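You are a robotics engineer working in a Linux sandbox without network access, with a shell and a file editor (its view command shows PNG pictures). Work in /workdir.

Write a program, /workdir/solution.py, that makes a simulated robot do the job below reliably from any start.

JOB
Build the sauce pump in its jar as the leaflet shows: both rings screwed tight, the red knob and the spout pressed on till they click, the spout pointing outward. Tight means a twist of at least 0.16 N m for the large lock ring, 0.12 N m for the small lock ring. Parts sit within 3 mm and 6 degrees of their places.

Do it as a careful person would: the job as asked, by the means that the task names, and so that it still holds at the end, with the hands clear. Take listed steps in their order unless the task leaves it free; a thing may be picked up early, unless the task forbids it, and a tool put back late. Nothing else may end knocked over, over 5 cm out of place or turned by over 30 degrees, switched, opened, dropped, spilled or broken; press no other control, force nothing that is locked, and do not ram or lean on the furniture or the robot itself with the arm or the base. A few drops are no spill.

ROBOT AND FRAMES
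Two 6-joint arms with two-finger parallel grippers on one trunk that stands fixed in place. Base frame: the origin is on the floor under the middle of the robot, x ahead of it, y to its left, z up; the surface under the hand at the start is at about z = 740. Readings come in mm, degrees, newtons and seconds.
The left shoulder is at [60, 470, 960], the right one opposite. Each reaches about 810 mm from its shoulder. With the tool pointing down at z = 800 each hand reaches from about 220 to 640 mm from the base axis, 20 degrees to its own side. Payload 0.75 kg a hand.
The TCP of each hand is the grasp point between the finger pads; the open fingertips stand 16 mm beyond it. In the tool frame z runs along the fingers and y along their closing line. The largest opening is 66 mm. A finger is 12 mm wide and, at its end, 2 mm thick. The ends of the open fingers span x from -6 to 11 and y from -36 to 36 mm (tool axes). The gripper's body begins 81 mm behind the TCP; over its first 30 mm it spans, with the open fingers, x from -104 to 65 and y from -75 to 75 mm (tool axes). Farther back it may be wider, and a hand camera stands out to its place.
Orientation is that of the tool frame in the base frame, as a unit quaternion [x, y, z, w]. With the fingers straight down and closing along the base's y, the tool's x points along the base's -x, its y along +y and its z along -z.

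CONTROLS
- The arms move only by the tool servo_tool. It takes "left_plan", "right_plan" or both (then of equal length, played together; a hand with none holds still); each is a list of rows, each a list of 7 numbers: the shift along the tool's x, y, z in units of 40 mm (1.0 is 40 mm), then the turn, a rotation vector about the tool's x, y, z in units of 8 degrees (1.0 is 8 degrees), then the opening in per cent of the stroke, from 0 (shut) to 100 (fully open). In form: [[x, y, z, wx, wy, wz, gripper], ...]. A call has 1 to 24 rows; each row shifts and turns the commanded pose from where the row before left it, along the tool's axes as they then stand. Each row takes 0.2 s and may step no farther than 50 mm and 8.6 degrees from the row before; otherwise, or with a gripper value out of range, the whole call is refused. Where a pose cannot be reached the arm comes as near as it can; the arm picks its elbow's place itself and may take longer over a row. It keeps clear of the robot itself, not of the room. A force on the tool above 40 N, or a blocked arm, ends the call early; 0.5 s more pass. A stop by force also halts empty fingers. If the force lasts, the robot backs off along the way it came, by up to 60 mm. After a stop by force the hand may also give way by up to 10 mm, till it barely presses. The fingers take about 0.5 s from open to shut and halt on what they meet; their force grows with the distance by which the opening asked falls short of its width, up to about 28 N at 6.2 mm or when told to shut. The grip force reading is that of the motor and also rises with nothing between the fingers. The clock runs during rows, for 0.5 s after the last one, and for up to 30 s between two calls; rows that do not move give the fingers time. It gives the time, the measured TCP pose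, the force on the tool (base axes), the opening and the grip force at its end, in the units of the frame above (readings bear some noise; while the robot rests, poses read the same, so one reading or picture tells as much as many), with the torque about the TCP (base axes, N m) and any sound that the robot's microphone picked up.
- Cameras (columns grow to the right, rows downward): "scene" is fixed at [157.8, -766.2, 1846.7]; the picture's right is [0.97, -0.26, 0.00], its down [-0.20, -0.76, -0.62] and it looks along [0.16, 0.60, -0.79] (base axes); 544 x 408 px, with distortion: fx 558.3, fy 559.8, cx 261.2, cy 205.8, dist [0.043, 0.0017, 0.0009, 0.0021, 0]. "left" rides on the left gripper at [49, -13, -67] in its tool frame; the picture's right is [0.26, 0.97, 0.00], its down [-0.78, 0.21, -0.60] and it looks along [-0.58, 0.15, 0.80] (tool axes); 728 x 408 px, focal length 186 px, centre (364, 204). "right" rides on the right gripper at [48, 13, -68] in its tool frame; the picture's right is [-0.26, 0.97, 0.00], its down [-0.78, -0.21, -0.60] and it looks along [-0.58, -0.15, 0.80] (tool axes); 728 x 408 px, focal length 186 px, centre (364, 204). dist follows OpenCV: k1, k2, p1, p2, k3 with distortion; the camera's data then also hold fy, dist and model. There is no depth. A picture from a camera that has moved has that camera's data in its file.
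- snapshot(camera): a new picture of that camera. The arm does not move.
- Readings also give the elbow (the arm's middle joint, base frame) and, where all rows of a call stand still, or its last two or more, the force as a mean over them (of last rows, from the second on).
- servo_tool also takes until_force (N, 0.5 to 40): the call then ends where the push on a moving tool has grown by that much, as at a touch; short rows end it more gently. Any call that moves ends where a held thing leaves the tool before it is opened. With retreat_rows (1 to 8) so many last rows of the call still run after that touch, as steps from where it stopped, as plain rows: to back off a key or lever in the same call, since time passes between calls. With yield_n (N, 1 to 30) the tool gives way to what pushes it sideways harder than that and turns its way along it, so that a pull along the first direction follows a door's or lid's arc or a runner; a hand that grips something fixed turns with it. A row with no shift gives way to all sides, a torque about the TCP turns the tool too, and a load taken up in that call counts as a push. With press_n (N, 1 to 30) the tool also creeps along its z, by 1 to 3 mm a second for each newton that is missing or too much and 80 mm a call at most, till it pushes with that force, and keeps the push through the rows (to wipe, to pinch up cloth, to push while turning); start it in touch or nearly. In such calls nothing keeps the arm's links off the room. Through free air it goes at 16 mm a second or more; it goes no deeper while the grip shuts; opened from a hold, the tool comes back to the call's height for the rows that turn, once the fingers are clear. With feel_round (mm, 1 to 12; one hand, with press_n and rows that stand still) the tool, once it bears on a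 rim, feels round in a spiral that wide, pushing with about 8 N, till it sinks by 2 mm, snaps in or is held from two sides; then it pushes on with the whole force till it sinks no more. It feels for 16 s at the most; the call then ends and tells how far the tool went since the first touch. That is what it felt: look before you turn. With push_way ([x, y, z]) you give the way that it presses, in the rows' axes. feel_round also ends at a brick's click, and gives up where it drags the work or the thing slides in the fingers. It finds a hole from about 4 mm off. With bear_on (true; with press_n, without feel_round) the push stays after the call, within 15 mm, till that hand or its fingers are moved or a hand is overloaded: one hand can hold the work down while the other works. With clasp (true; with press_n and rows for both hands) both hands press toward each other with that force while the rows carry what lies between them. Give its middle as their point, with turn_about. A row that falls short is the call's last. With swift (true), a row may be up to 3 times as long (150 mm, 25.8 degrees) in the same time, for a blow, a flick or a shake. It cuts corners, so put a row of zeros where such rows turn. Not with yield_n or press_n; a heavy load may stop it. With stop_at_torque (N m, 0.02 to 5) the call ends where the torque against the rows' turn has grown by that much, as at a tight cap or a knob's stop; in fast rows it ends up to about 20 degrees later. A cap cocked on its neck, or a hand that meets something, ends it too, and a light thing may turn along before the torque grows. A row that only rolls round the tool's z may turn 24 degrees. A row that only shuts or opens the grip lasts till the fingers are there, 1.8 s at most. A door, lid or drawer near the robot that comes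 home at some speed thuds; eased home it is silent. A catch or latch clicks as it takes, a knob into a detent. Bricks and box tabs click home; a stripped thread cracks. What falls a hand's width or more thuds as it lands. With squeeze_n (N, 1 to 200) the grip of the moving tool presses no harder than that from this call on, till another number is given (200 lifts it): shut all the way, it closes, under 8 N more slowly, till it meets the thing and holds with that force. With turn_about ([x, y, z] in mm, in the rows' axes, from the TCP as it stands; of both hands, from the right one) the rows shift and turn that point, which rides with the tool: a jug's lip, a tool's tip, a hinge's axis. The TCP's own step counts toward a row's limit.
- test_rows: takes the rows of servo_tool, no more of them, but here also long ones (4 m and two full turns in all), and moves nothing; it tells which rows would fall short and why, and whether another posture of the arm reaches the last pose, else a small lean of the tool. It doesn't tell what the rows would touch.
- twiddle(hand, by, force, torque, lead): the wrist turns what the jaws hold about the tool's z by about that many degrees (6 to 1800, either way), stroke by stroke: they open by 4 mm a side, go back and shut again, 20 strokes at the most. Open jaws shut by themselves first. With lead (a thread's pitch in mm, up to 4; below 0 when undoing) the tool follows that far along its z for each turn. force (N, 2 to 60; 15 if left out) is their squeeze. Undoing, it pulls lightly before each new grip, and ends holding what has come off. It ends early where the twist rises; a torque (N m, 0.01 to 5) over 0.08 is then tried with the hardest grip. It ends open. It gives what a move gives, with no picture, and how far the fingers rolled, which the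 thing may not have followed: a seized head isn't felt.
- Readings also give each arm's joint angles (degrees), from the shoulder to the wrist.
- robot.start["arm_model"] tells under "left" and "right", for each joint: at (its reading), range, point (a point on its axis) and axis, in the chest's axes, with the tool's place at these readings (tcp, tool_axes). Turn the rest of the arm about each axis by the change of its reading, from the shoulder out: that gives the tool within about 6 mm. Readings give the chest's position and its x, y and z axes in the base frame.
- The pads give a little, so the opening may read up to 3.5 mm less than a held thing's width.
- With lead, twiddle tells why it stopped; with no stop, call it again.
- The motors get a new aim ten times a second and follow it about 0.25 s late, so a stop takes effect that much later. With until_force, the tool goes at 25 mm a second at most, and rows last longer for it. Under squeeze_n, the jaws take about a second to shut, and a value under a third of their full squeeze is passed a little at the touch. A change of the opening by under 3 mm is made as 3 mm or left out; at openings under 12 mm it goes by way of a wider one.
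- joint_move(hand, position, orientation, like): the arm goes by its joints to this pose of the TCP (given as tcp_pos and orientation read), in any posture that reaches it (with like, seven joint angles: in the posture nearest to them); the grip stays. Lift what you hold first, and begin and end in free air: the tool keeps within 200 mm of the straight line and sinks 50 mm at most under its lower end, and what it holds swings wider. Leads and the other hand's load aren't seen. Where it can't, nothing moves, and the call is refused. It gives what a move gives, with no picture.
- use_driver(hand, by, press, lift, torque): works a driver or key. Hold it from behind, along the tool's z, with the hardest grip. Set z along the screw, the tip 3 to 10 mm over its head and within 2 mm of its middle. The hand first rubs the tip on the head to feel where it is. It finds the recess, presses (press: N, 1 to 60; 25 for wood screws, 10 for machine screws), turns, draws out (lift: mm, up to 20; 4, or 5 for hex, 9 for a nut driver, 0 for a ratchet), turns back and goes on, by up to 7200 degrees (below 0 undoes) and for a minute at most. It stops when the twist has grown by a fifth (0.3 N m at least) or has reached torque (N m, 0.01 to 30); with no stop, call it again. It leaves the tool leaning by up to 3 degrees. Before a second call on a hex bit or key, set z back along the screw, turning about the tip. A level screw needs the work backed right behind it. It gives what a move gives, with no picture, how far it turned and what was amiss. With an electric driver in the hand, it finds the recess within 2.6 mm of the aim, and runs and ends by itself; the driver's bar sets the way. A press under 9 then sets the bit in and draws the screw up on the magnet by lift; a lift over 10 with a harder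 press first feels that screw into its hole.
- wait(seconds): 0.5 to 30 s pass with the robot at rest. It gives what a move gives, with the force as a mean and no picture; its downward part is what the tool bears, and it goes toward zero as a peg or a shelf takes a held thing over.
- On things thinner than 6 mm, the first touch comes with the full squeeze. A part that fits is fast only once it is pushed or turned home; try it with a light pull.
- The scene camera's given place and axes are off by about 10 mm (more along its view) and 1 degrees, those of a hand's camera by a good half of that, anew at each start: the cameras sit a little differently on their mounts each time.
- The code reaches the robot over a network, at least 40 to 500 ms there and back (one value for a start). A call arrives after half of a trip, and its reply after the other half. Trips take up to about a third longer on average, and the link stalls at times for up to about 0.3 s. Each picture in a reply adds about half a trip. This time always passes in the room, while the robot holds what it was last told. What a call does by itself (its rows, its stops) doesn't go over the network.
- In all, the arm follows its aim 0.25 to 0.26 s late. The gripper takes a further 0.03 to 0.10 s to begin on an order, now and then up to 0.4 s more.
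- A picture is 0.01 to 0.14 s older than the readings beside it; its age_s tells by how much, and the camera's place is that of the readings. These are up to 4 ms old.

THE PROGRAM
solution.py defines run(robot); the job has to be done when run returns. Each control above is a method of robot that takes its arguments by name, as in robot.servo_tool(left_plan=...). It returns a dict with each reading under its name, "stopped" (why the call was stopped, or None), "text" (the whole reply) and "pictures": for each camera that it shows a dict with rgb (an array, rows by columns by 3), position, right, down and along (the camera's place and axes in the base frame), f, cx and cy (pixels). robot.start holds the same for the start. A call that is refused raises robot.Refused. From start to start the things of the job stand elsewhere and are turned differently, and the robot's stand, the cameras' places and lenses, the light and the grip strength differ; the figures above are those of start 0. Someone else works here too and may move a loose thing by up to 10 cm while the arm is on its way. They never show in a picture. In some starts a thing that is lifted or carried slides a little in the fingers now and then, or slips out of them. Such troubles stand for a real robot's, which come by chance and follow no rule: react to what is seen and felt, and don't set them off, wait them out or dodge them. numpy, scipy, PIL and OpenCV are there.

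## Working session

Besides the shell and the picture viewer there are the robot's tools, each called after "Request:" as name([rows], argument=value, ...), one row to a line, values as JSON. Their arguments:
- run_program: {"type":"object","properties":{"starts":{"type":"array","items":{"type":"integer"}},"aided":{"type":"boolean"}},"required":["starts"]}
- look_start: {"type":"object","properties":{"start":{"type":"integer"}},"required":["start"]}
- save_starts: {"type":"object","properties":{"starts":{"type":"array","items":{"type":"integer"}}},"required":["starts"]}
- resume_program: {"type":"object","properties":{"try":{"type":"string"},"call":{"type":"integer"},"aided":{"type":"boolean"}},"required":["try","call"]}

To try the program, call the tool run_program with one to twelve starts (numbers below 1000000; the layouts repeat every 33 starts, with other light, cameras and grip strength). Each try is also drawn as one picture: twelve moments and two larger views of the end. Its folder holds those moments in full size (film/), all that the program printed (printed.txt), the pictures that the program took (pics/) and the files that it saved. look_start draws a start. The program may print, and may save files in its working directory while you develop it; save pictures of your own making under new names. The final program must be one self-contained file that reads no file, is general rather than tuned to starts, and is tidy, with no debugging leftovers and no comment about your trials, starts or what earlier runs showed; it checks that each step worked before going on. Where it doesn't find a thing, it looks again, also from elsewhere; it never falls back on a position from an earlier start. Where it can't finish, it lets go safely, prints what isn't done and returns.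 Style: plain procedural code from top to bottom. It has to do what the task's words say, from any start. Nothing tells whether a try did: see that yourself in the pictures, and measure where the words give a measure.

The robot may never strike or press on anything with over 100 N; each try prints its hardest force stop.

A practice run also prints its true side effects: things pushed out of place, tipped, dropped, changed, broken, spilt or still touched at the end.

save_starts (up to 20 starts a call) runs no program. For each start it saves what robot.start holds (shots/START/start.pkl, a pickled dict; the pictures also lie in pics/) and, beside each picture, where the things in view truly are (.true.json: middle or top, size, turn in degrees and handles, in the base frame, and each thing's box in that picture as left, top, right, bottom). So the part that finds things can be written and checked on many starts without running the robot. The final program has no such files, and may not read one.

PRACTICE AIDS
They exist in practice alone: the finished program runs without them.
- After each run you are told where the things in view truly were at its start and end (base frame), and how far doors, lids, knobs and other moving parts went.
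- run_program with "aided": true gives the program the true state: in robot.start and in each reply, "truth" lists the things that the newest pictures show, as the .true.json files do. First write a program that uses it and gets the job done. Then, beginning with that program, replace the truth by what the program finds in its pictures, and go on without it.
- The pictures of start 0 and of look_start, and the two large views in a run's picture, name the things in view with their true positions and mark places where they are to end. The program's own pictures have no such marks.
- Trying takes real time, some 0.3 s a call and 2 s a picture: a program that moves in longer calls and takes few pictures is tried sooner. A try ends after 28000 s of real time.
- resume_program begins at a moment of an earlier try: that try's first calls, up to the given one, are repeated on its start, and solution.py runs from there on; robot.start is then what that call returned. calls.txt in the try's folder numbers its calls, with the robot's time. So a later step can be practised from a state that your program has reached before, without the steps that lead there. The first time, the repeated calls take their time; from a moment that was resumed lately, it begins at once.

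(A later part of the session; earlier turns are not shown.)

```bash
cd /workdir; cat src/c_calib.py src/d_move.py src/e_plan.py
```

```text
# ---------------------------------------------------------------- calibration

def find_mount(hand, views):
    """Finds where the camera sits on the hand from the outline of the fingers."""
    line = np.array(FINGER_EDGES) + [0, views[0]["width"] / 2, 0]
    lines = [piece * [1, side, 1] for side in (1, -1) for piece in (line[:2], line[1:3], line[3:])]
    shape = {**make_shape(finger_solids(views[0]["width"]), lines, []), "solids": []}
    tries = [(start, *fit_edges(shape, [view["tool"] @ start for view in views], views, [4, 4, 4] + [0.007] * 3, ["fingers"], 40))
             for start in map(make_pose, [np.zeros(3), *(6 * np.eye(3)), *(-6 * np.eye(3))])]
    start, correction, share, _ = max(tries, key=lambda found: found[2])
    arms[hand]["mount"] = inverse(start @ correction) @ arms[hand]["mount"]
    return share


def find_features(view, pitch):
    """SIFT features of the picture as a camera would see it that looks ahead and down by the pitch."""
    size, focal = 900, 290.0
    axes = (turn(1, np.radians(90 + pitch)) @ turn(2, -np.pi / 2)).T @ view["pose"][:3, :3]
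    flat = (np.dstack(np.meshgrid(np.arange(size), np.arange(size))) - size / 2) / focal
    rays = np.dstack([flat, np.ones((size, size))]) @ axes
    pixels = (rays[..., :2] / np.maximum(rays[..., 2:], 1e-3) * view["f"] + view["centre"]).astype(np.float32)
    grey = cv2.remap(cv2.cvtColor(view["rgb"], cv2.COLOR_RGB2GRAY), pixels, None, cv2.INTER_CUBIC)
    mask = cv2.erode(cv2.remap(finger_mask(view), pixels, None, cv2.INTER_NEAREST), np.ones((11, 11)))
    sift = cv2.SIFT_create(900, contrastThreshold=0.025)
    points = {point.pt: cv2.KeyPoint(*point.pt, point.size, 0, point.response, point.octave) for point in sift.detect(grey, mask)}
    points, words = sift.compute(grey, [point for point in points.values() if point.size > 2.2])
    if words is None:
        return np.zeros((0, 3)), np.zeros((0, 128), np.float32)
    flat = (np.array([point.pt for point in points]) - 0.25 - size / 2) / focal
    return unit(np.column_stack([flat, np.ones(len(flat))]) @ axes), np.sqrt(words / words.sum(1, keepdims=True).clip(1))


def plane_miss(first, second, baseline):
    """How far two rays are from meeting, as an angle."""
    across_first, across_second = np.cross(baseline, first), np.cross(baseline, second)
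    size = np.sqrt((across_first ** 2).sum(-1) + (across_second ** 2).sum(-1))
    return (across_first * second).sum(-1) / np.maximum(size, 1e-9)


def match_features(views, features):
    pairs = []
    for i in range(len(views)):
        for j in range(i):
            (rays_i, words_i), (rays_j, words_j) = features[i], features[j]
            pose_i, pose_j = views[i]["pose"], views[j]["pose"]
            if min(len(rays_i), len(rays_j)) < 10 or not 30 < np.linalg.norm(pose_i[:3, 3] - pose_j[:3, 3]) < 450:
                continue
            likeness = words_i @ words_j.T
            rows, best = np.arange(len(rays_i)), likeness.argmax(1)
            top, mutual = likeness[rows, best], likeness.argmax(0)[best] == rows
            likeness[rows, best] = 0
            miss = plane_miss(rays_i @ pose_i[:3, :3].T, rays_j[best] @ pose_j[:3, :3].T, pose_j[:3, 3] - pose_i[:3, 3])
            good = np.flatnonzero(mutual & (1 - top < 0.5 * (1 - likeness.max(1))) & (top > 0.92) & (abs(miss) < 0.2))
            pairs += [(i, j, *rays_i[k], *rays_j[best[k]]) for k in good[:: 1 + len(good) // 80]]
    return np.array(pairs).reshape(-1, 8)


def calibrate(views):
    """Finds the joint offsets with which the rays of matched features meet; returns how many do."""
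    for hand in HANDS:
        find_mount(hand, [place_view(view) for view in views if view["hand"] == hand][:6])
    mounts = [arms[hand]["mount"] for hand in HANDS]
    pairs = np.vstack([match_features(views, [find_features(place_view(view), pitch) for view in views]) for pitch in (30, 90)])
    first, second = pairs[:, 0].astype(int), pairs[:, 1].astype(int)

    def misses(values):
        for hand, mount, own in zip(HANDS, mounts, values.reshape(2, -1)):
            arms[hand].update(offsets=own[:6], mount=mount @ small_pose(own[6:12]), base=own[12:])
        poses = np.array([place_view(view)["pose"] for view in views])
        return plane_miss(np.einsum("nij,nj->ni", poses[first, :3, :3], pairs[:, 2:5]),
                          np.einsum("nij,nj->ni", poses[second, :3, :3], pairs[:, 5:8]),
                          poses[second, :3, 3] - poses[first, :3, 3])

    spread = np.tile(np.r_[np.radians([1, 0.2, 0.2, 2.5, 2.5, 2.5]), [0.3] * 3, np.radians([0.15] * 3), [1.5] * 3], 2)
    values, _ = robust_fit(misses, np.zeros(30), spread / 8, np.r_[np.geomspace(0.06, 0.002, 14), [0.002] * 4])
    state["calibration"] = values, misses(values)
    return (abs(misses(values)) < 0.003).sum()


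# ---------------------------------------------------------------- moving

# Friction holds each joint back by about this much, whichever way it turns.
PLAY = np.radians([0.1, 0.68, 0.34, 0.14, 0.15, 0.14])
# The joints sag by this much more for each 100 mm that the wrist is farther out.
SAG = np.radians([0, -0.3, 0.26, 0, -0.15, 0])
STIFFNESS = np.array([72e3, 255e3, 280e3, 48e3, 75e3, 20e3])


def start_arms(robot):
    state["robot"] = robot
    for hand in HANDS:
        pose = read_pose(robot.start, hand)
        mount = inverse(pose) @ camera_pose(robot.start["pictures"][hand])
        shoulder = np.add(robot.start["arm_model"][hand]["point"][1], robot.start["chest position"])
        arms[hand].update({"shoulder": shoulder, "base": np.zeros(3), "offsets": np.zeros(6), "mount": mount,
                           "given mount": mount, "command": pose, "opening": STROKE, "way": np.zeros(6),
                           "lag": np.radians([0, -0.4, 0, 0, 0, 0]), "load": None, "grip": None})
    take_readings(robot.start)
    state["view"] = view_of("left", robot.start["pictures"]["left"])


def take_readings(reply):
    for hand in HANDS:
        arm = arms[hand]
        arm["joints"] = joints_for(hand, read_pose(reply, hand))
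        arm["width"] = reply[hand + "_grip_width"]
        arm["force"] = np.array(reply[hand + "_wrist_force"])
        if arm["load"]:
            places[arm["load"]] = true_pose(hand) @ arm["grip"]
    state["reply"] = reply
    return reply


def forget_command(hand):
    """After a stop, or a call that steers by itself, the command lies at the measured pose."""
    arms[hand]["command"] = forward(hand, arms[hand]["joints"])


def rows_through(hand, poses):
    rows, last = [], arms[hand]["command"]
    for pose in poses:
        step = inverse(last) @ pose
        spin = Rotation.from_matrix(step[:3, :3]).as_rotvec()
        widest = 23 if abs(step[:3, 3]).max() < 1e-6 and abs(spin[:2]).max() < 1e-6 else 8.3
        count = int(max(np.linalg.norm(step[:3, 3]) / 48, np.degrees(np.linalg.norm(spin)) / widest)) + 1
        for k in range(count):
            shift = Rotation.from_rotvec(-spin * k / count).apply(step[:3, 3] / count)
            rows.append([*(shift / 40).round(8).tolist(), *(np.degrees(spin) / 8 / count).round(8).tolist(),
                         float(100 * arms[hand]["opening"] / STROKE)])
        last = pose
    return rows


def send(commands, **options):
    """Plays commanded poses, {hand: [pose, ...]}; returns why the robot stopped, or None."""
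    rows = {hand: rows_through(hand, poses) for hand, poses in commands.items()}
    length = max(map(len, rows.values()))
    for own in rows.values():
        own += [[0.0] * 6 + own[-1][6:]] * (length - len(own))
    for first in range(0, length, 24):
        plans = {hand + "_plan": own[first:first + 24] for hand, own in rows.items()}
        reply = take_readings(state["robot"].servo_tool(**plans, **options))
        if reply["stopped"] or "out of reach" in reply["text"]:
            for hand in commands:
                forget_command(hand)
            return reply["stopped"] or "out of reach"
    for hand, poses in commands.items():
        arms[hand]["command"] = poses[-1]
    return None


def joints_along(hand, start, goal, stride):
    """Joint readings on the straight way from one true pose to another; the wrist rolls within its range."""
    first, last = readings_for(hand, start), readings_for(hand, goal)
    swing = np.degrees(np.arccos(np.clip(start[:3, 2] @ goal[:3, 2], -1, 1)))
    twist = np.degrees(abs(wrap(last[0] - first[0]) - last[5] + first[5]))
    count = int(max(np.linalg.norm(goal[:3, 3] - start[:3, 3]) / stride, np.hypot(swing, twist) / 7.5)) + 1
    path = []
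    for share in np.arange(1, count + 1) / count:
        blend = start + share * (goal - start)
        joints = readings_for(hand, make_pose(blend[:3, 3], np.outer(unit(blend[:3, 2]), UP)))
        joints[5] = first[5] + share * (last[5] - first[5])
        path.append(joints)
    return path


def commands_along(hand, goals, stride, force):
    """Commanded poses that lead each joint by its sag, its friction and its share of the force to be exerted."""
    arm, commands = arms[hand], []
    before, start = arm["joints"], true_pose(hand)
    for goal in goals:
        for joints in joints_along(hand, start, goal, stride):
            moving = abs(joints - before) > np.radians([0.03, 0.04, 0.05, 0.1, 0.1, 0.2])
            arm["way"] = np.where(moving, np.sign(joints - before), arm["way"])
            before = np.where(moving, joints, before)
            work = np.array([apply(forward(hand, joints + step), PAD) @ force for step in [np.zeros(6), *(1e-4 * np.eye(6))]])
            strain = (work[1:] - work[0]) / 1e-4 / STIFFNESS
            arm["way"] = np.where((abs(strain) > PLAY / 2) & ~(moving & any(force[:2])), np.sign(strain), arm["way"])
            out = UPPER_ARM * np.sin(joints[1] + ELBOW_OFFSET) + FOREARM * np.sin(joints[1] + joints[2])
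            led = joints + arm["lag"] + SAG * (out - 450) / 100 + arm["way"] * PLAY + strain
            led[2] = max(led[2], ELBOW_OFFSET + 0.12)
            commands.append(forward(hand, led))
        start = goal
    return commands


def move_both(goals, stride=40.0, force=None, **options):
    """Moves the hands through true poses, {hand: [pose, ...]}, in touch with a force or in free air, where it learns their sag."""
    commands = {hand: commands_along(hand, poses, stride, 0 * UP if force is None else force) for hand, poses in goals.items()}
    stopped = send({hand: poses + poses[-1:] for hand, poses in commands.items()}, **options)
    if force is None and not stopped:
        for hand, poses in goals.items():
            miss = np.clip(readings_for(hand, poses[-1]) - arms[hand]["joints"], -0.02, 0.02)
            arms[hand]["lag"] = np.clip(arms[hand]["lag"] + 0.7 * miss, -0.035, 0.035)
    return stopped


def move(hand, *goals, **options):
    return move_both({hand: goals}, **options)


def aim_at(hand, goal, tip):
    """The goal or, where the tool already stands almost so, its present pose moved to bring the tip there."""
    pose = true_pose(hand)
    if Rotation.from_matrix(pose[:3, :3].T @ goal[:3, :3]).magnitude() > np.radians(0.8):
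        return goal
    return shifted(pose, apply(goal, tip) - apply(pose, tip))


def settle(hand, goal, tip=PAD, within=0.7, heights=()):
    """Comes down by way of the heights over the goal, till a point of the tool rests where the goal has it."""
    for height in (*heights, 0):
        move(hand, aim_at(hand, shifted(goal, height * UP), tip), stride=12)
    for _ in range(4):
        miss = apply(goal, tip) - apply(true_pose(hand), tip)
        if np.hypot(*miss[:2]) < within and abs(miss[2]) < 1.6 or move(hand, aim_at(hand, goal, tip), stride=12):
            break
    log('      settled', _, apply(true_pose(hand), tip) - apply(goal, tip))  #dev


def set_opening(hand, opening, rows=1, **options):
    arms[hand]["opening"] = float(np.clip(opening, 0, STROKE))
    send({hand: [arms[hand]["command"]] * rows}, **options)
    return arms[hand]["width"]


def roll(hand, angle, step, **options):
    """Rolls the hand about its own axis, by so many degrees a row."""
    angles = np.linspace(0, np.radians(angle), int(np.ceil(abs(angle) / step)) + 1)[1:]
    return send({hand: [arms[hand]["command"] @ upright(0, 0, 0, part) for part in angles]}, **options)


def view_of(hand, picture):
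    rotation = camera_pose(picture)[:3, :3] @ arms[hand]["given mount"][:3, :3].T
    joints = joints_for(hand, make_pose(state["reply"][hand + "_tcp_pos"], rotation))
    return place_view({"hand": hand, "rgb": np.asarray(picture["rgb"]), "f": picture["f"], "joints": joints,
                       "centre": np.array([picture["cx"], picture["cy"]]) - 0.5, "width": arms[hand]["width"],
                       "things": {name: (pose, SHAPES[name]["solids"]) for name, pose in places.items()}})


def look(hand):
    return view_of(hand, state["robot"].snapshot(camera=hand)["pictures"][hand])


# Hand poses of a look round: x, y to the hand's own side, height, heading toward the middle, lean, roll.
FIRST_SURVEY = [(300, 110, 230, 0, 0, 0), (380, 110, 210, 10, 35, 0), (450, 150, 200, 70, 10, 0), (450, 230, 200, -10, 20, 0),
                (440, 330, 230, 50, 30, 0), (490, 440, 200, 10, 25, 0), (330, 430, 210, -20, 10, 0),
                (290, 290, 220, 20, 30, 0), (380, 220, 240, -60, 10, 0)]
SECOND_SURVEY = [(330, 120, 195, 40, 10, 100), (510, 90, 200, 40, 35, 120), (550, 250, 200, 25, 25, 120),
                 (540, 400, 200, 10, 15, 120), (380, 400, 195, 0, 0, 100), (300, 260, 195, 20, 0, 60)]


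def survey(stations):
    """Both hands pass the stations on their own sides, half a round apart, and take pictures."""
    views = []
    for k in range(len(stations)):
        goals = {}
        for hand, side, ahead in (("left", 1, len(stations) // 2), ("right", -1, 0)):
            x, y, height, heading, lean, spin = stations[(k + ahead) % len(stations)]
            goals[hand] = [make_pose([x, side * y, state["table"] + height], pointing(-side * heading, lean, side * spin))]
        move_both(goals)
        views += [look(hand) for hand in HANDS]
    return views
# ---------------------------------------------------------------- keeping clear

@cache
def skin(name):
    """Points all over a part."""
    points = []
    for piece in SHAPES[name]["bulk"]:
        low, high = piece["rings"]
        rings = [low + share * (high - low) for share in np.linspace(0, 1, int(np.linalg.norm(high - low, axis=1).max() / 14) + 2)]
        rings += [high.mean(0) + share * (high - high.mean(0)) for share in (0.25, 0.6)]
        points += [along(np.vstack([ring, ring[:1]]), 5)[:, :3] for ring in rings]
    return np.vstack(points)


def obstacles(*without):
    held = [arms[hand]["load"] for hand in HANDS]
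    return np.vstack([state["clutter"], *(apply(pose, skin(name)) for name, pose in places.items()
                                          if name not in without and name not in held)])


def depth_in(points, solids):
    """About how deep each point lies in the convex solids; below 0 outside."""
    return np.max([-(points @ piece["planes"][:, :3].T + piece["planes"][:, 3]).max(-1) for piece in solids], 0)


def gap(points, solids):
    """About how far the nearest of the points is from the convex solids."""
    corners = np.vstack([ring for piece in solids for ring in piece["rings"]])
    points = points[((points > corners.min(0) - 40) & (points < corners.max(0) + 40)).all(1)]
    return -depth_in(points, solids).max(initial=-40)


def room(hand, pose, width, points):
    """The gap between the points and the hand at this pose; its bulky parts count as nearer than they are."""
    local = apply(inverse(pose), points[(abs(points - pose[:3, 3]) < 270).all(1)])
    floor = apply(pose, np.vstack([piece["rings"][1] for piece in PALM]))[:, 2].min() - state["table"]
    wrist, elbow = pose[:3, 3] - HAND * pose[:3, 2], elbow_of(hand, joints_for(hand, pose))
    high = points[points[:, 2] > min(wrist[2], elbow[2]) - 90] - wrist
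    share = np.clip(high @ (elbow - wrist) / FOREARM ** 2, 0, 1)
    forearm = np.linalg.norm(high - share[:, None] * (elbow - wrist), axis=1).min(initial=100) - 45
    return min(gap(local, finger_solids(round(width))), min(gap(local, PALM), floor + 4, forearm) - 7)


def pose_cost(hand, pose, rise, width, points):
    """How awkward it is to come down to this pose from above; endless where it cannot be done."""
    margin = min(reach_margin(hand, shifted(pose, height * UP)) for height in (0, rise))
    if margin < 1.5:
        return np.inf
    free = min(room(hand, shifted(pose, height * UP), width, points) for height in (0, 30))
    return np.inf if free < 1 else 20 / (margin + 2) + 20 / (free + 1) + (readings_for(hand, pose)[5] / 2.5) ** 2


def raised(hand, pose, height):
    """The pose lifted to the height, drawn in and straightened as far as the arm needs it."""
    pose = shifted(pose, max(height - pose[2, 3], 0) * UP)
    inward = unit((arms[hand]["shoulder"] - pose[:3, 3]) * [1, 1, 0])
    lean = Rotation.align_vectors(-UP, pose[:3, 2])[0].as_rotvec()
    for pull in range(0, 300, 15):
        for share in (0, 0.35, 0.7, 1):
            trial = make_pose(pose[:3, 3] + pull * inward, Rotation.from_rotvec(share * lean).as_matrix() @ pose[:3, :3])
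            if reach_margin(hand, trial) > 1.4:
                return trial
    return pose


def route_room(hand, poses, points):
    """The least gap of the hand and its load on the way through the poses; near both ends less will do."""
    arm = arms[hand]
    path = [true_pose(hand, joints) for start, goal in zip(poses, poses[1:]) for joints in joints_along(hand, start, goal, 25)]
    least = 40
    for pose in path:
        free = room(hand, pose, arm["width"], points)
        if arm["load"]:
            load, shape = pose @ arm["grip"], SHAPES[arm["load"]]
            free = min(free, gap(apply(inverse(load), points), shape["bulk"]), apply(load, shape["corners"])[:, 2].min() - state["table"])
        from_end = min(np.linalg.norm(pose[:3, 3] - end[:3, 3]) for end in (poses[0], poses[-1]))
        least = min(least, free + max(0, 22 - from_end / 3), 40 if reach_margin(hand, pose) > -1 else -20)
    return least


def home_pose(hand):
    return make_pose([300, arms[hand]["shoulder"][1] * 0.85, state["table"] + 260], pointing(0))


def route(hand, goal):
    """The lowest way to the goal that passes well over everything."""
    start, points = true_pose(hand), obstacles()
    low = min(start[2, 3], goal[2, 3])
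    ways = [[raised(hand, start, low + rise), raised(hand, goal, low + rise)] for rise in (0, 40, 80, 130, 180, 240, 300)]
    ways = [[]] + ways + [[first, raised(hand, home_pose(hand), first[2, 3]), last] for first, last in ways]
    best = (-np.inf, [])
    for way in ways:
        best = max(best, (route_room(hand, [start, *way, goal], points), way), key=lambda found: found[0])
        if best[0] > 20:
            break
    if best[0] < 2:
        raise RuntimeError("no clear way for the %s hand" % hand)
    return [pose for pose in best[1] if min(abs(pose - end).max() for end in (start, goal)) > 0.01] + [goal]


def go(hand, goal):
    stopped = move(hand, *route(hand, goal), stride=25.0 if arms[hand]["load"] else 40.0)
    if stopped and stopped != "out of reach":
        raise RuntimeError("the %s hand was stopped: %s" % (hand, stopped))


def make_way(hand):
    """Takes the other hand to its own side."""
    other = HANDS[hand == "left"]
    if abs(true_pose(other)[1, 3]) < 330:
        go(other, home_pose(other))


# ---------------------------------------------------------------- choosing grasps

# How each part is taken: at which points, its width there, the height of what lies under the fingertips,
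# and the headings of the hand, all in the part's own frame.
ANY, LEANS = range(0, 360, 15), (0, 12, 24, 33, 41, 48, -15, -30, -42)
GRIPS = {
    "body": ([(LARGE_TUBE, 0, 118)], 36, 14, ANY),
    "large ball": ([(0, 0, 9)], 19, 0, ANY),
    "small ball": ([(0, 0, 7.5)], 14, 0, ANY),
    "spring": ([(0, 0, 34)], 27, 0, ANY),
    "rod": ([(0, 0, 88)], 10, 10, ANY),
    "lid": ([(x, 0, 17.5) for x in (0, -15, 15)], 50, 9, (0, 180)),
    "bush": ([(0, 0, 18.5)], 17, 10.7, ANY),
    "large ring": ([(0, 0, 15)], 47, 0, ANY),
    "small ring": ([(0, 0, 9)], 33, 0, ANY),
    "first collar": ([(0, 0, 7.5)], 24, 0, ANY),
    "second collar": ([(0, 0, 7.5)], 24, 0, ANY),
    "spout": ([(0, 0, 24)], 23, 0, (90, 270, 75, 105, 255, 285)),
    "knob": ([(0, 0, 9.5)], 40, 0, ANY),
}
WEIGHTS = {"body": 0.44, "large ring": 0.22, "lid": 0.17}
HOVER = 22.0


def grasp_at(point, rotation):
    return make_pose(point - rotation @ PAD, rotation)


def grasps(name, place):
    """Poses of the hand in the part's frame, each with the part's width there."""
    points, width, floor, headings = GRIPS[name]
    if name != "spout":
        return [(grasp_at([x, y, max(z, floor + 6.5 + 0.07 * abs(lean))], pointing(heading, lean)), width)
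                for x, y, z in points for heading in headings for lean in LEANS]
    found = []
    for frame, across in ((make_pose(points[0]), width), (make_pose([28, 0, 60], turn(1, np.pi / 2)), 12)):
        for rotation in [pointing(heading, lean) for heading in headings for lean in range(-140, 141, 8)]:
            grasp = frame @ grasp_at(0 * UP, rotation)
            sunk = state["table"] + 0.5 - apply(place @ grasp, np.vstack([f["rings"][1] for f in finger_solids(across + 12)]))[:, 2].min()
            if sunk < 3.5:
                found.append((shifted(grasp, max(sunk, 0) * place[2, :3]), across))
    return found


def turns_of(pose, angles=ANY):
    return [shifted(upright(0, 0, 0, angle) @ make_pose([0, 0, 0], pose[:3, :3]), pose[:3, 3]) for angle in np.radians(angles)]


def lean_of(tool):
    return 180 - tilt_of(tool)


def hover_rise(name, place, grasp):
    """How far over the grasp the fingertips are clear of the part."""
    return apply(place, SHAPES[name]["corners"])[:, 2].max() - apply(place @ grasp, PAD)[2] + HOVER + 6


def slant_cost(tool):
    return np.inf if abs(tool[2, 1]) > 0.3 else (lean_of(tool) / 32) ** 2 + 8 * abs(tool[2, 1])


def weight_cost(hand, tool, name):
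    """Far out, the shoulder cannot lift the arm together with a heavy part."""
    points = np.array([elbow_of(hand, joints_for(hand, tool)), tool[:3, 3] - HAND * tool[:3, 2], tool[:3, 3]])
    moment = np.linalg.norm((points - arms[hand]["shoulder"])[:, :2], axis=1) @ [0.77, 0.7, 0.28 + WEIGHTS.get(name, 0.05)]
    return np.inf if moment > 1015 else (moment / 965) ** 40


def plan(name, place, goals, rise):
    """The least awkward way to take a part from its place and bring it down by the rise to one of the goals, or None."""
    around = obstacles(name)
    scene = np.vstack([around, apply(place, skin(name))])
    known, best = {}, {"cost": np.inf}
    for grasp, width in sorted(grasps(name, place), key=lambda found: slant_cost(place @ found[0])):
        for hand in HANDS if lean_of(place @ grasp) < 55 and slant_cost(place @ grasp) < best["cost"] else []:
            taking = slant_cost(place @ grasp) + weight_cost(hand, place @ grasp, name)
            taking += pose_cost(hand, place @ grasp, hover_rise(name, place, grasp), width + 12, scene)
            for goal in goals:
                key, tool = (hand, ((goal @ grasp).round(1) + 0.0).tobytes()), goal @ grasp
                if taking + slant_cost(tool) < best["cost"]:
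                    if key not in known:
                        known[key] = slant_cost(tool) + weight_cost(hand, tool, name) + pose_cost(hand, tool, rise + HOVER, width + 9, around)
                    if taking + known[key] < best["cost"]:
                        best = {"cost": taking + known[key], "hand": hand, "grasp": grasp, "width": width, "goal": goal}
    return best if "hand" in best else None
```

```bash
cd /workdir; cat src/f_find.py src/g_hand.py
```

```text
# ---------------------------------------------------------------- finding things

MAT, RED, YELLOW, BLUE, DARK, METAL = np.eye(6, dtype=np.float32)
BENCH = (200, 780), (-520, 620)
CELL = 2.0


def ramp(values, zero, one):
    return np.clip((values - zero) / (one - zero), 0, 1)


def colours(view):
    """For each pixel, how much it looks like mat, red, yellow, blue, black and bare metal."""
    if "colours" not in view:
        tone = tones(view)
        green = (tone[..., 1] > 0.06) & (tone[..., 2] > 0.06) & (finger_mask(view) > 0) & (tone[..., 0] > 4.2)
        state["mat tone"] = np.median(tone[green], 0) if green.sum() > 2000 else state["mat tone"]
        bright, over_red, over_blue = (tone - state["mat tone"]).transpose(2, 0, 1)
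        red = ramp(over_red, -0.5, -0.7) * ramp(over_blue + 0.5 * over_red, 0.05, -0.15)
        yellow = ramp(over_blue, 0.07, 0.24) * ramp(over_red, -0.1, -0.25) * (1 - red)
        blue = ramp(over_blue, -0.3, -0.45)
        plain = (1 - red) * (1 - yellow) * (1 - blue) * ramp(over_red, -0.5, -0.4)
        grey = np.maximum(ramp(over_red, -0.07, -0.16), ramp(bright, 0.25, 0.45))
        dark = plain * ramp(bright, -0.25, -0.5) * np.maximum(grey, ramp(bright, -0.6, -0.9))
        metal = plain * grey * ramp(bright, -0.25, 0)
        mat = plain * (1 - grey) * ramp(bright, -0.9, -0.6)
        view["colours"] = (255 * np.dstack([mat, red, yellow, blue, dark, metal])).astype(np.uint8)
    return view["colours"]


def colours_at(view, points):
    """What the view shows at a grid of points, and how much that counts."""
    pixels, rays = project(view, points), view["pose"][:3, 3] - points
    seen = cv2.remap(finger_mask(view), pixels.astype(np.float32), None, cv2.INTER_NEAREST)
    weight = seen * (300 * rays[..., 2].clip(0) / (rays ** 2).sum(-1)) ** 4
    return sample(colours(view), pixels) / np.float32(255), weight.astype(np.float32).clip(0, 2)


def make_scan(views, xs, ys, cell=CELL):
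    grid = np.dstack(np.meshgrid(np.arange(*xs, cell), np.arange(*ys, cell), [state["table"]], indexing="ij"))
    return {"views": views, "grid": grid, "layers": {}}


def layer(scan, height):
    """The mean colours that the views show on a level plane; no colour where none sees it."""
    if height not in scan["layers"]:
        total, weights = 0, 1e-3
        for view in scan["views"]:
            found, weight = colours_at(view, scan["grid"] + height * UP)
            total, weights = total + found * weight[..., None], weights + weight
        scan["layers"][height] = total / weights[..., None]
    return scan["layers"][height]


def beside(line, distance):
    points = along(np.array(line, float), 5)
    return np.vstack([points[:, :3] + side * distance * np.cross(points[:, 3:], [0, 1, 0]) for side in (1, -1)])


# How each part looks: groups of points on and round it, each with the colours expected there.
COLLAR_SIGNS = [(circle(9, 10), YELLOW), (circle(17, 8), 1 - YELLOW), (circle(2, 10), 1 - 0.6 * YELLOW)]
SIGNS = {
    "lid": [(outline(67, 42, 12, 9), DARK), (outline(77, 52, 16, 6), 1 - DARK), (outline(53, 21, 10, 22), DARK)],
    "jar": [(outline(76, 51, 17, 10), DARK), (outline(86, 61, 22, 3), 1 - DARK), (outline(55, 30, 25, 12), DARK + METAL)],
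    "body": [(circle(16.4, TUBE_TOP, LARGE_TUBE), METAL), (circle(9, TUBE_TOP, LARGE_TUBE), DARK),
             (circle(10.2, TUBE_TOP, SMALL_TUBE), METAL), (circle(4, TUBE_TOP, SMALL_TUBE), DARK), (outline(48, 17, 11, 14), METAL)],
    "drying block": [(outline(75, 20, 3, 20), BLUE), (outline(88, 33, 8, 14), 1 - BLUE)],
    "knob": [(circle(17, 17), RED), (circle(6, 21), RED), (circle(26, 14), 1 - RED)],
    "rod": [(circle(11, 10), RED), (circle(19, 7), 1 - RED), (circle(1.5, 115), 0.3 + 0.7 * METAL)],
    "bush": [(circle(13, 10), BLUE), (circle(24, 8), 1 - BLUE)],
    "first collar": COLLAR_SIGNS,
    "second collar": COLLAR_SIGNS,
    "spout": [(beside(SPOUT_BEND[:4], 1), METAL), (beside(SPOUT_BEND[3:], 1), METAL), (beside(SPOUT_BEND, 13), 1 - METAL),
              (beside([(0, 0, 19), (0, 0, 28)], 5), 1 - MAT - 0.7 * METAL), (beside([(0, 0, 2), (0, 0, 12)], 2), METAL)],
    "large ring": [(circle(14, 28), METAL), (circle(20, 28), METAL), (circle(4, 28), DARK + MAT), (circle(29, 28), 1 - METAL)],
    "small ring": [(circle(14.5, 15), METAL), (circle(7, 15), DARK + MAT), (circle(21, 15), 1 - METAL)],
    "spring": [(circle(12, 44), METAL), (circle(9, 30), METAL), (circle(9, 12), METAL), (circle(21, 44), 1 - METAL),
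               (circle(24, 6), 1 - METAL)],
    "large ball": [(circle(2, 15), METAL), (circle(6, 14), METAL), (circle(14, 14), 1 - METAL)],
    "small ball": [(circle(2.5, 11), METAL), (circle(9.5, 11), 1 - METAL), (circle(14, 11), 1 - METAL)],
}


def rests(name):
    """The ways in which a part may lie on the bench, about the bench's origin."""
    if name == "spout":
        lying = [make_pose([0, 0, 16], turn(0, np.radians(tilt))) for tilt in (101, -101)]
        lying += [make_pose([0, 0, 6], turn(0, np.radians(tilt)) @ turn(1, 0.5)) for tilt in (25, 50, -25, -50)]
        return [upright(0, 0, 0, yaw) @ pose for pose in lying for yaw in np.radians(range(0, 360, 6))]
    if "ball" in name:
        return [upright(0, 0, height) for height in (0, 9, 18)]
    yaws = [0] if name in ROUND else range(0, 360 if name == "body" else 180, 4)
    return [upright(0, 0, 0, yaw) for yaw in np.radians(yaws)]


def likeness(scan, name, rest):
    """How well the part's signs match at each cell of the scan."""
    score, (rows, columns) = 1, scan["grid"].shape[:2]
    for points, colour in SIGNS[name]:
        total, points = np.zeros((rows, columns), np.float32), points[:: 1 + len(points) // 24]
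        for x, y, z in np.round(apply(rest, points) / [CELL, CELL, 3]).astype(int):
            key = max(z, 0), colour.tobytes()
            if key not in scan:
                found = layer(scan, 3 * key[0])
                scan[key] = np.pad(found @ colour + max(colour[0], 0.2) * (1 - found.sum(2)).clip(0), 70, "edge")
            total += scan[key][70 + x:, 70 + y:][:rows, :columns]
        score = score * total / len(points)
    return score ** (2 / len(SIGNS[name]))


def candidates(scan, name, count):
    """The best distinct places for a part by its colours, as (score, pose)."""
    poses, best, which = rests(name), 0, 0
    for k, rest in enumerate(poses):
        score = likeness(scan, name, rest)
        best, which = np.maximum(best, score), np.where(score > best, k, which)
    if name in GRIPS and name != "lid":
        best = best * ramp(ndimage.grey_closing(ndimage.uniform_filter(layer(scan, 3) @ MAT, 10), int(130 / CELL)), 0.3, 0.6)
    found, best = [], best / (1 + (scan["grid"][..., 1] / 620) ** 8)
    for _ in range(count):
        cell = np.unravel_index(best.argmax(), best.shape)
        found.append((best[cell], shifted(poses[which[cell]], scan["grid"][cell])))
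        best = best * (np.linalg.norm(scan["grid"] - scan["grid"][cell], axis=2) > 20)
    return found


def match(name, pose, views):
    """How well the views show the part's colours at this pose."""
    score = 1
    for points, colour in SIGNS[name]:
        found = [colours_at(view, apply(pose, points)[None]) for view in views]
        score *= (sum((shown @ colour * weight).sum() for shown, weight in found) + 0.007) / (sum(f[1].sum() for f in found) + 0.01)
    return score ** (2 / len(SIGNS[name]))


def best_views(views, point, count):
    return sorted(views, key=lambda view: -colours_at(view, point[None, None])[1].item())[:count]


def middle_of(name, pose=None):
    return apply(places[name] if pose is None else pose, SHAPES[name]["middle"])


def resting_spread(name, shift):
    """How far a part that lies about may be from where it is thought to be."""
    if name == "spout":
        return [shift, shift, shift] + [shift / 40] * 3
    return [shift, shift, 2.0 if "ball" in name else 1.0, 0, 0, 0 if name in ROUND else shift / 100]


def overlaps(name, pose):
    """Whether the part would lie inside one that is known."""
    core = (apply(pose, skin(name)) + middle_of(name, pose)) / 2
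    return any(gap(apply(inverse(place), core), SHAPES[other]["bulk"]) < 0 for other, place in places.items() if other != name)


def locate(name, scan):
    """The likeliest place of a part by its colours and its edges, as (score, pose)."""
    found = [(score, pose) for score, pose in candidates(scan, name, 12) if not overlaps(name, pose)][:6]
    if name == "lid":
        found += [(score, pose @ upright(0, 0, 0, np.pi)) for score, pose in found]
    best = (0.0, np.eye(4))
    for score, pose in found:
        if score > 0.55 * found[0][0]:
            views = best_views(scan["views"], middle_of(name, pose), 7)
            correction, share, _ = fit_edges(SHAPES[name], [pose] * len(views), views, resting_spread(name, 3), [name], 8)
            DBG.append((name, score, share, pose @ correction))  #dev
            best = max(best, (score * share, pose @ correction), key=lambda item: item[0])
    return best


def find_parts(views):
    """Notes the places of the things that show clearly; returns guesses for the others."""
    scan, guesses = make_scan(views, *BENCH), {}
    for name in SIGNS:
        score, pose = locate(name, scan)
        if score < 0.16:
            guesses[name] = pose
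            continue
        places[name] = pose
        for view in views:
            view["things"][name] = pose, SHAPES[name]["solids"]
    return guesses


def find_clutter(views):
    """Maps the mat, and the other things on it as points: space is free where pictures show mat through it."""
    known = [(pose, SHAPES[name]["bulk"]) for name, pose in places.items()]
    views = [{**view, "clear": finger_mask(view) * mask_of(view, known)} for view in views]
    scan = make_scan(views, (140, 900), (-640, 720), 4)
    grid = scan["grid"]
    labels, _ = ndimage.label(ndimage.binary_opening(layer(scan, 2) @ MAT > 0.6, iterations=2))
    state["mat"] = ConvexHull(grid[labels == np.bincount(labels[labels > 0]).argmax()][:, :2]).equations
    standing, points = mat_margin(grid) > 8, []
    for height in range(3, 270, 12):
        found = [colours_at(view, grid + height * UP) for view in views]
        free = sum(((colour @ MAT > 0.7) - 0.2) * (weight > 0.002) for colour, weight in found)
        if height == 3:
            standing = ndimage.binary_opening(standing & (free < -0.5))
            labels, count = ndimage.label(standing)
            # Thin uprights escape the carving, so each large foot counts as bearing a post.
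            feet = [grid[labels == k + 1] for k in range(count)]
            points += [foot.mean(0) + circle(6, z)[::4] for foot in feet if len(foot) > 70 for z in range(0, 160, 10)]
        # Of a tall thing only the foot is sure to be as near as it looks.
        standing &= (free <= 0) & (np.roll(standing, 1, 0) | (height < 90))
        points.append(grid[standing & ~ndimage.binary_erosion(standing)] + height * UP)
    state["clutter"] = np.vstack(points)


def mat_margin(points):
    """How far inside the mat's edge the points are."""
    return -(points[..., :2] @ state["mat"][:, :2].T + state["mat"][:, 2]).max(-1)
DBG = []  #dev
# ---------------------------------------------------------------- checking by sight

def refit(name, views, spread, search=14):
    """Corrects the place of a part from pictures; returns the share of its edges that were found."""
    correction, share, count = fit_edges(SHAPES[name], [places[name]] * len(views), views, spread, [name], search)
    places[name] = places[name] @ correction
    log('   refit', name, ps(places[name]), 'moved', correction[:3, 3], 'share %.2f n %d' % (share, count))  #dev
    return share


def refit_load(hand, view, search=14):
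    """Corrects how the load sits between the fingers."""
    arm, name = arms[hand], arms[hand]["load"]
    frame = inverse(arm["grip"]) @ make_pose(PAD)
    correction, share, count = fit_edges(SHAPES[name], [view["tool"] @ arm["grip"]], [view], [2.5, 0.7, 2, 0.015, 0.05, 0.02],
                                         [name], search, frame)
    c = inverse(frame) @ correction @ frame  #dev
    log('   in hand', name, c[:3, 3], np.degrees(Rotation.from_matrix(c[:3, :3]).as_rotvec()), 'share %.2f n %d' % (share, count))  #dev
    arm["grip"] = arm["grip"] @ correction
    places[name] = true_pose(hand) @ arm["grip"]
    view["things"][name] = places[name], SHAPES[name]["solids"]


def distance_from(name, pose):
    corners = SHAPES[name]["corners"]
    return np.linalg.norm(apply(places[name], corners) - apply(pose, corners), axis=1).max()


def sighted(hand, name):
    """Looks at a part; returns how far it was from its known place, endless if it is not seen near there."""
    before, views = places[name], [look(hand)]
    share, colour = refit(name, views, resting_spread(name, 4)), match(name, places[name], views)
    log('   sighted', name, 'share %.2f colour %.2f' % (share, colour)); say_truth(name)  #dev
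    if share < (0.2 if colour > 0.55 else 0.38):
        places[name] = before
        return np.inf
    return distance_from(name, before)


def nearest_hand(point):
    return min(HANDS, key=lambda hand: np.linalg.norm(point - arms[hand]["shoulder"]))


def view_from(hand, point, height, heading, lean):
    """Takes a picture from over the point, or from as near to that as there is room."""
    points = obstacles()
    for more in range(0, 130, 20):
        pose = raised(hand, make_pose([*point[:2], state["table"]], pointing(heading, lean)), state["table"] + height + more)
        if room(hand, pose, STROKE, points) > 25:
            break
    arms[hand]["opening"] = STROKE
    go(hand, pose)
    return look(hand)


def search(name, last):
    """Finds a thing that is not where it was thought to be: close to that point at first, then all over the bench."""
    hand = nearest_hand(last)
    outward = unit((last - arms[hand]["shoulder"]) * [1, 1, 0])
    heading = np.degrees(np.arctan2(outward[1], outward[0]))
    TAG[0] = 'search ' + name; log('SEARCH', name, last)  #dev
    make_way(hand)
    views = [view_from(hand, last - back * outward + aside * np.cross(UP, outward), 165, heading + swing, 15)
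             for back, aside, swing in ((110, 0, 0), (50, 70, -35), (50, -70, 35), (0, 0, 0))]
    score, pose = locate(name, make_scan(views, last[0] + [-140, 140], last[1] + [-140, 140]))
    log('   found', score, ps(pose)); say_truth(name)  #dev
    if score < 0.17:
        for hand, side in zip(HANDS, (1, -1)):
            make_way(hand)
            views += [view_from(hand, [x, side * y], height, -side * heading, lean) for x, y, height, heading, lean, _ in FIRST_SURVEY]
        score, pose = locate(name, make_scan(views, *BENCH))
        log('   found', score, ps(pose)); say_truth(name)  #dev
    if score < 0.1:
        raise RuntimeError("the %s is not to be seen" % name)
    places[name] = pose


# ---------------------------------------------------------------- taking and setting down

def reach_for(hand, name, grasp, opening):
    """Brings the open fingers round a part; False if it has moved and the grasp has to be chosen anew."""
    rise, planned = hover_rise(name, places[name], grasp), places[name]
    make_way(hand)
    arms[hand]["opening"] = STROKE
    go(hand, shifted(planned @ grasp, rise * UP))
    for k in range(4):
        moved = sighted(hand, name)
        if moved == np.inf:
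            search(name, middle_of(name))
        if distance_from(name, planned) > 14:
            return False
        if moved == np.inf:
            make_way(hand)
            go(hand, shifted(places[name] @ grasp, rise * UP))
        if moved == np.inf or k and moved < 2.5:
            arms[hand]["opening"] = min(opening, STROKE)
            settle(hand, places[name] @ grasp, within=1.2, heights=(rise - 18, 5))
            return True
        move(hand, shifted(places[name] @ grasp, (rise - 8) * UP), stride=12)
    return False


def back_off(hand, height):
    """Draws the open fingers back along themselves, then up."""
    pose = true_pose(hand) @ make_pose([0, 0, -min(height, 45 if lean_of(true_pose(hand)) > 45 else 0)])
    move(hand, pose, raised(hand, pose, true_pose(hand)[2, 3] + height), stride=15)


def holds(hand):
    arm = arms[hand]
    if not -4.5 < arm["width"] - arm["span"] < 3:
        raise RuntimeError("the %s is not in the fingers" % arm["load"])


def grip(hand, name, grasp, width):
    set_opening(hand, 0, squeeze_n=200)
    held = inverse(true_pose(hand)) @ places[name]
    arms[hand].update(load=name, span=width, grip=shifted(held, [0, -apply(held @ grasp, PAD)[1], 0]))
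    log('   width', arms[hand]["width"], state["reply"][hand + "_finger_force"])  #dev
    holds(hand)


def pick(name, way):
    hand = way["hand"]
    TAG[0] = 'pick ' + name; log('PICK', name, hand, 'cost %.1f' % way["cost"], ps(places[name] @ way["grasp"]))  #dev
    if not reach_for(hand, name, way["grasp"], way["width"] + 12):
        return False
    grip(hand, name, way["grasp"], way["width"])
    move(hand, shifted(true_pose(hand), 26 * UP), stride=12)
    holds(hand)
    refit_load(hand, look(hand))
    return True


def tool_for(hand, pose):
    return pose @ inverse(arms[hand]["grip"])


def let_go(hand):
    name, arms[hand]["load"] = arms[hand]["load"], None
    set_opening(hand, arms[hand]["width"] + 11, rows=2)
    back_off(hand, max(apply(places[name], SHAPES[name]["corners"])[:, 2].max() - true_pose(hand)[2, 3], 0) + 40)


def set_down(hand, goal):
    name = arms[hand]["load"]
    TAG[0] = 'park ' + name; log('PARK', name, ps(goal))  #dev
    go(hand, tool_for(hand, shifted(goal, 24 * UP)))
    holds(hand)
    refit_load(hand, look(hand))
    for height in (13, 5):
        move(hand, tool_for(hand, shifted(goal, height * UP)), stride=10)
    move(hand, tool_for(hand, shifted(goal, -UP)), stride=5, force=-UP)
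    log('   set', ps(places[name]), arms[hand]["force"])  #dev
    let_go(hand)
    places[name] = make_pose([*places[name][:2, 3], goal[2, 3]], goal[:3, :3])
    sighted(hand, name)


def shoulder_distances(points):
    return np.array([np.linalg.norm((points - arms[hand]["shoulder"])[..., :2], axis=-1) for hand in HANDS])


def loose_neighbours(name, within):
    others = [other for other in GRIPS if other in places and other != name and other not in built]
    gaps = {other: gap(apply(inverse(places[name]), apply(places[other], skin(other))), SHAPES[name]["bulk"]) for other in others}
    return sorted((other for other in others if gaps[other] < within), key=gaps.get)


def uppermost(name):
    """The part itself or, if one lies on it, that one."""
    return next((other for other in loose_neighbours(name, 2) if other in ROUND and places[other][2, 3] > places[name][2, 3] + 5), name)


def free_spots(name, keep_out, between):
    """Lists of resting poses for the part on the open mat, the best spot first; if asked, between both hands."""
    spots = make_scan([], (240, 620), (-480, 480), 15)["grid"].reshape(-1, 3)
    rest = min(rests(name), key=lambda pose: np.linalg.norm(pose[2, :3] - places[name][2, :3]) + abs(pose[2, 3] - 16 * (name == "spout")))
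    points = np.vstack([obstacles(name), keep_out])
    tall = points[points[:, 2] > state["table"] + 70]
    free, roomy = (cKDTree(cloud[:, :2]).query(spots[:, :2])[0] for cloud in (points, tall))
    free -= np.ptp(apply(rest, SHAPES[name]["corners"])[:, :2], axis=0).min() / 2
    reach = shoulder_distances(spots).max(0) if between else shoulder_distances(spots).min(0)
    cost = 40 / free.clip(1, 60) + 250 / roomy.clip(1, 130) + (reach / 560) ** 8 + (260 / reach) ** 6
    cost += np.linalg.norm(spots - places[name][:3, 3], axis=1) / 250 + 12 / mat_margin(spots).clip(1, 60)
    cost[(free < 13) | (reach > 700) | (mat_margin(spots) < 15)] = np.inf
    flat = points[points[:, 2] < state["table"] + 140] * [1, 1, 0] + (state["table"] + 8) * UP
    while cost.min() < np.inf:
        spot = spots[cost.argmin()]
        poses = [shifted(pose, spot - middle_of(name, pose) * [1, 1, 0]) for pose in turns_of(rest)]
        poses = [pose for pose in poses if name in ROUND or gap(apply(inverse(pose), flat), SHAPES[name]["bulk"]) > 12]
        poses = [pose for pose in poses if mat_margin(apply(pose, SHAPES[name]["corners"])).min() > 4]
        cost[np.linalg.norm(spots - spot, axis=1) < (45 if poses else 20)] = np.inf
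        if poses:
            yield poses


def park(name, keep_out=np.zeros((0, 3)), between=False, onward=None):
    """Moves a part to a free spot, from which it can go on to the goals if any are given; False if there is no way to."""
    for _ in range(4):
        way = None
        for poses in islice(free_spots(name, keep_out, between), 12):
            if onward and name in ROUND:
                poses = poses if plan(name, poses[0], *onward) else []
            elif onward and plan(name, places[name], poses, 4):
                poses = [pose for pose in poses if plan(name, pose, *onward)]
            way = poses and plan(name, places[name], poses, 4)
            if way:
                break
        if not way:
            return False
        if pick(name, way):
            set_down(way["hand"], way["goal"])
            return True
    return False
```

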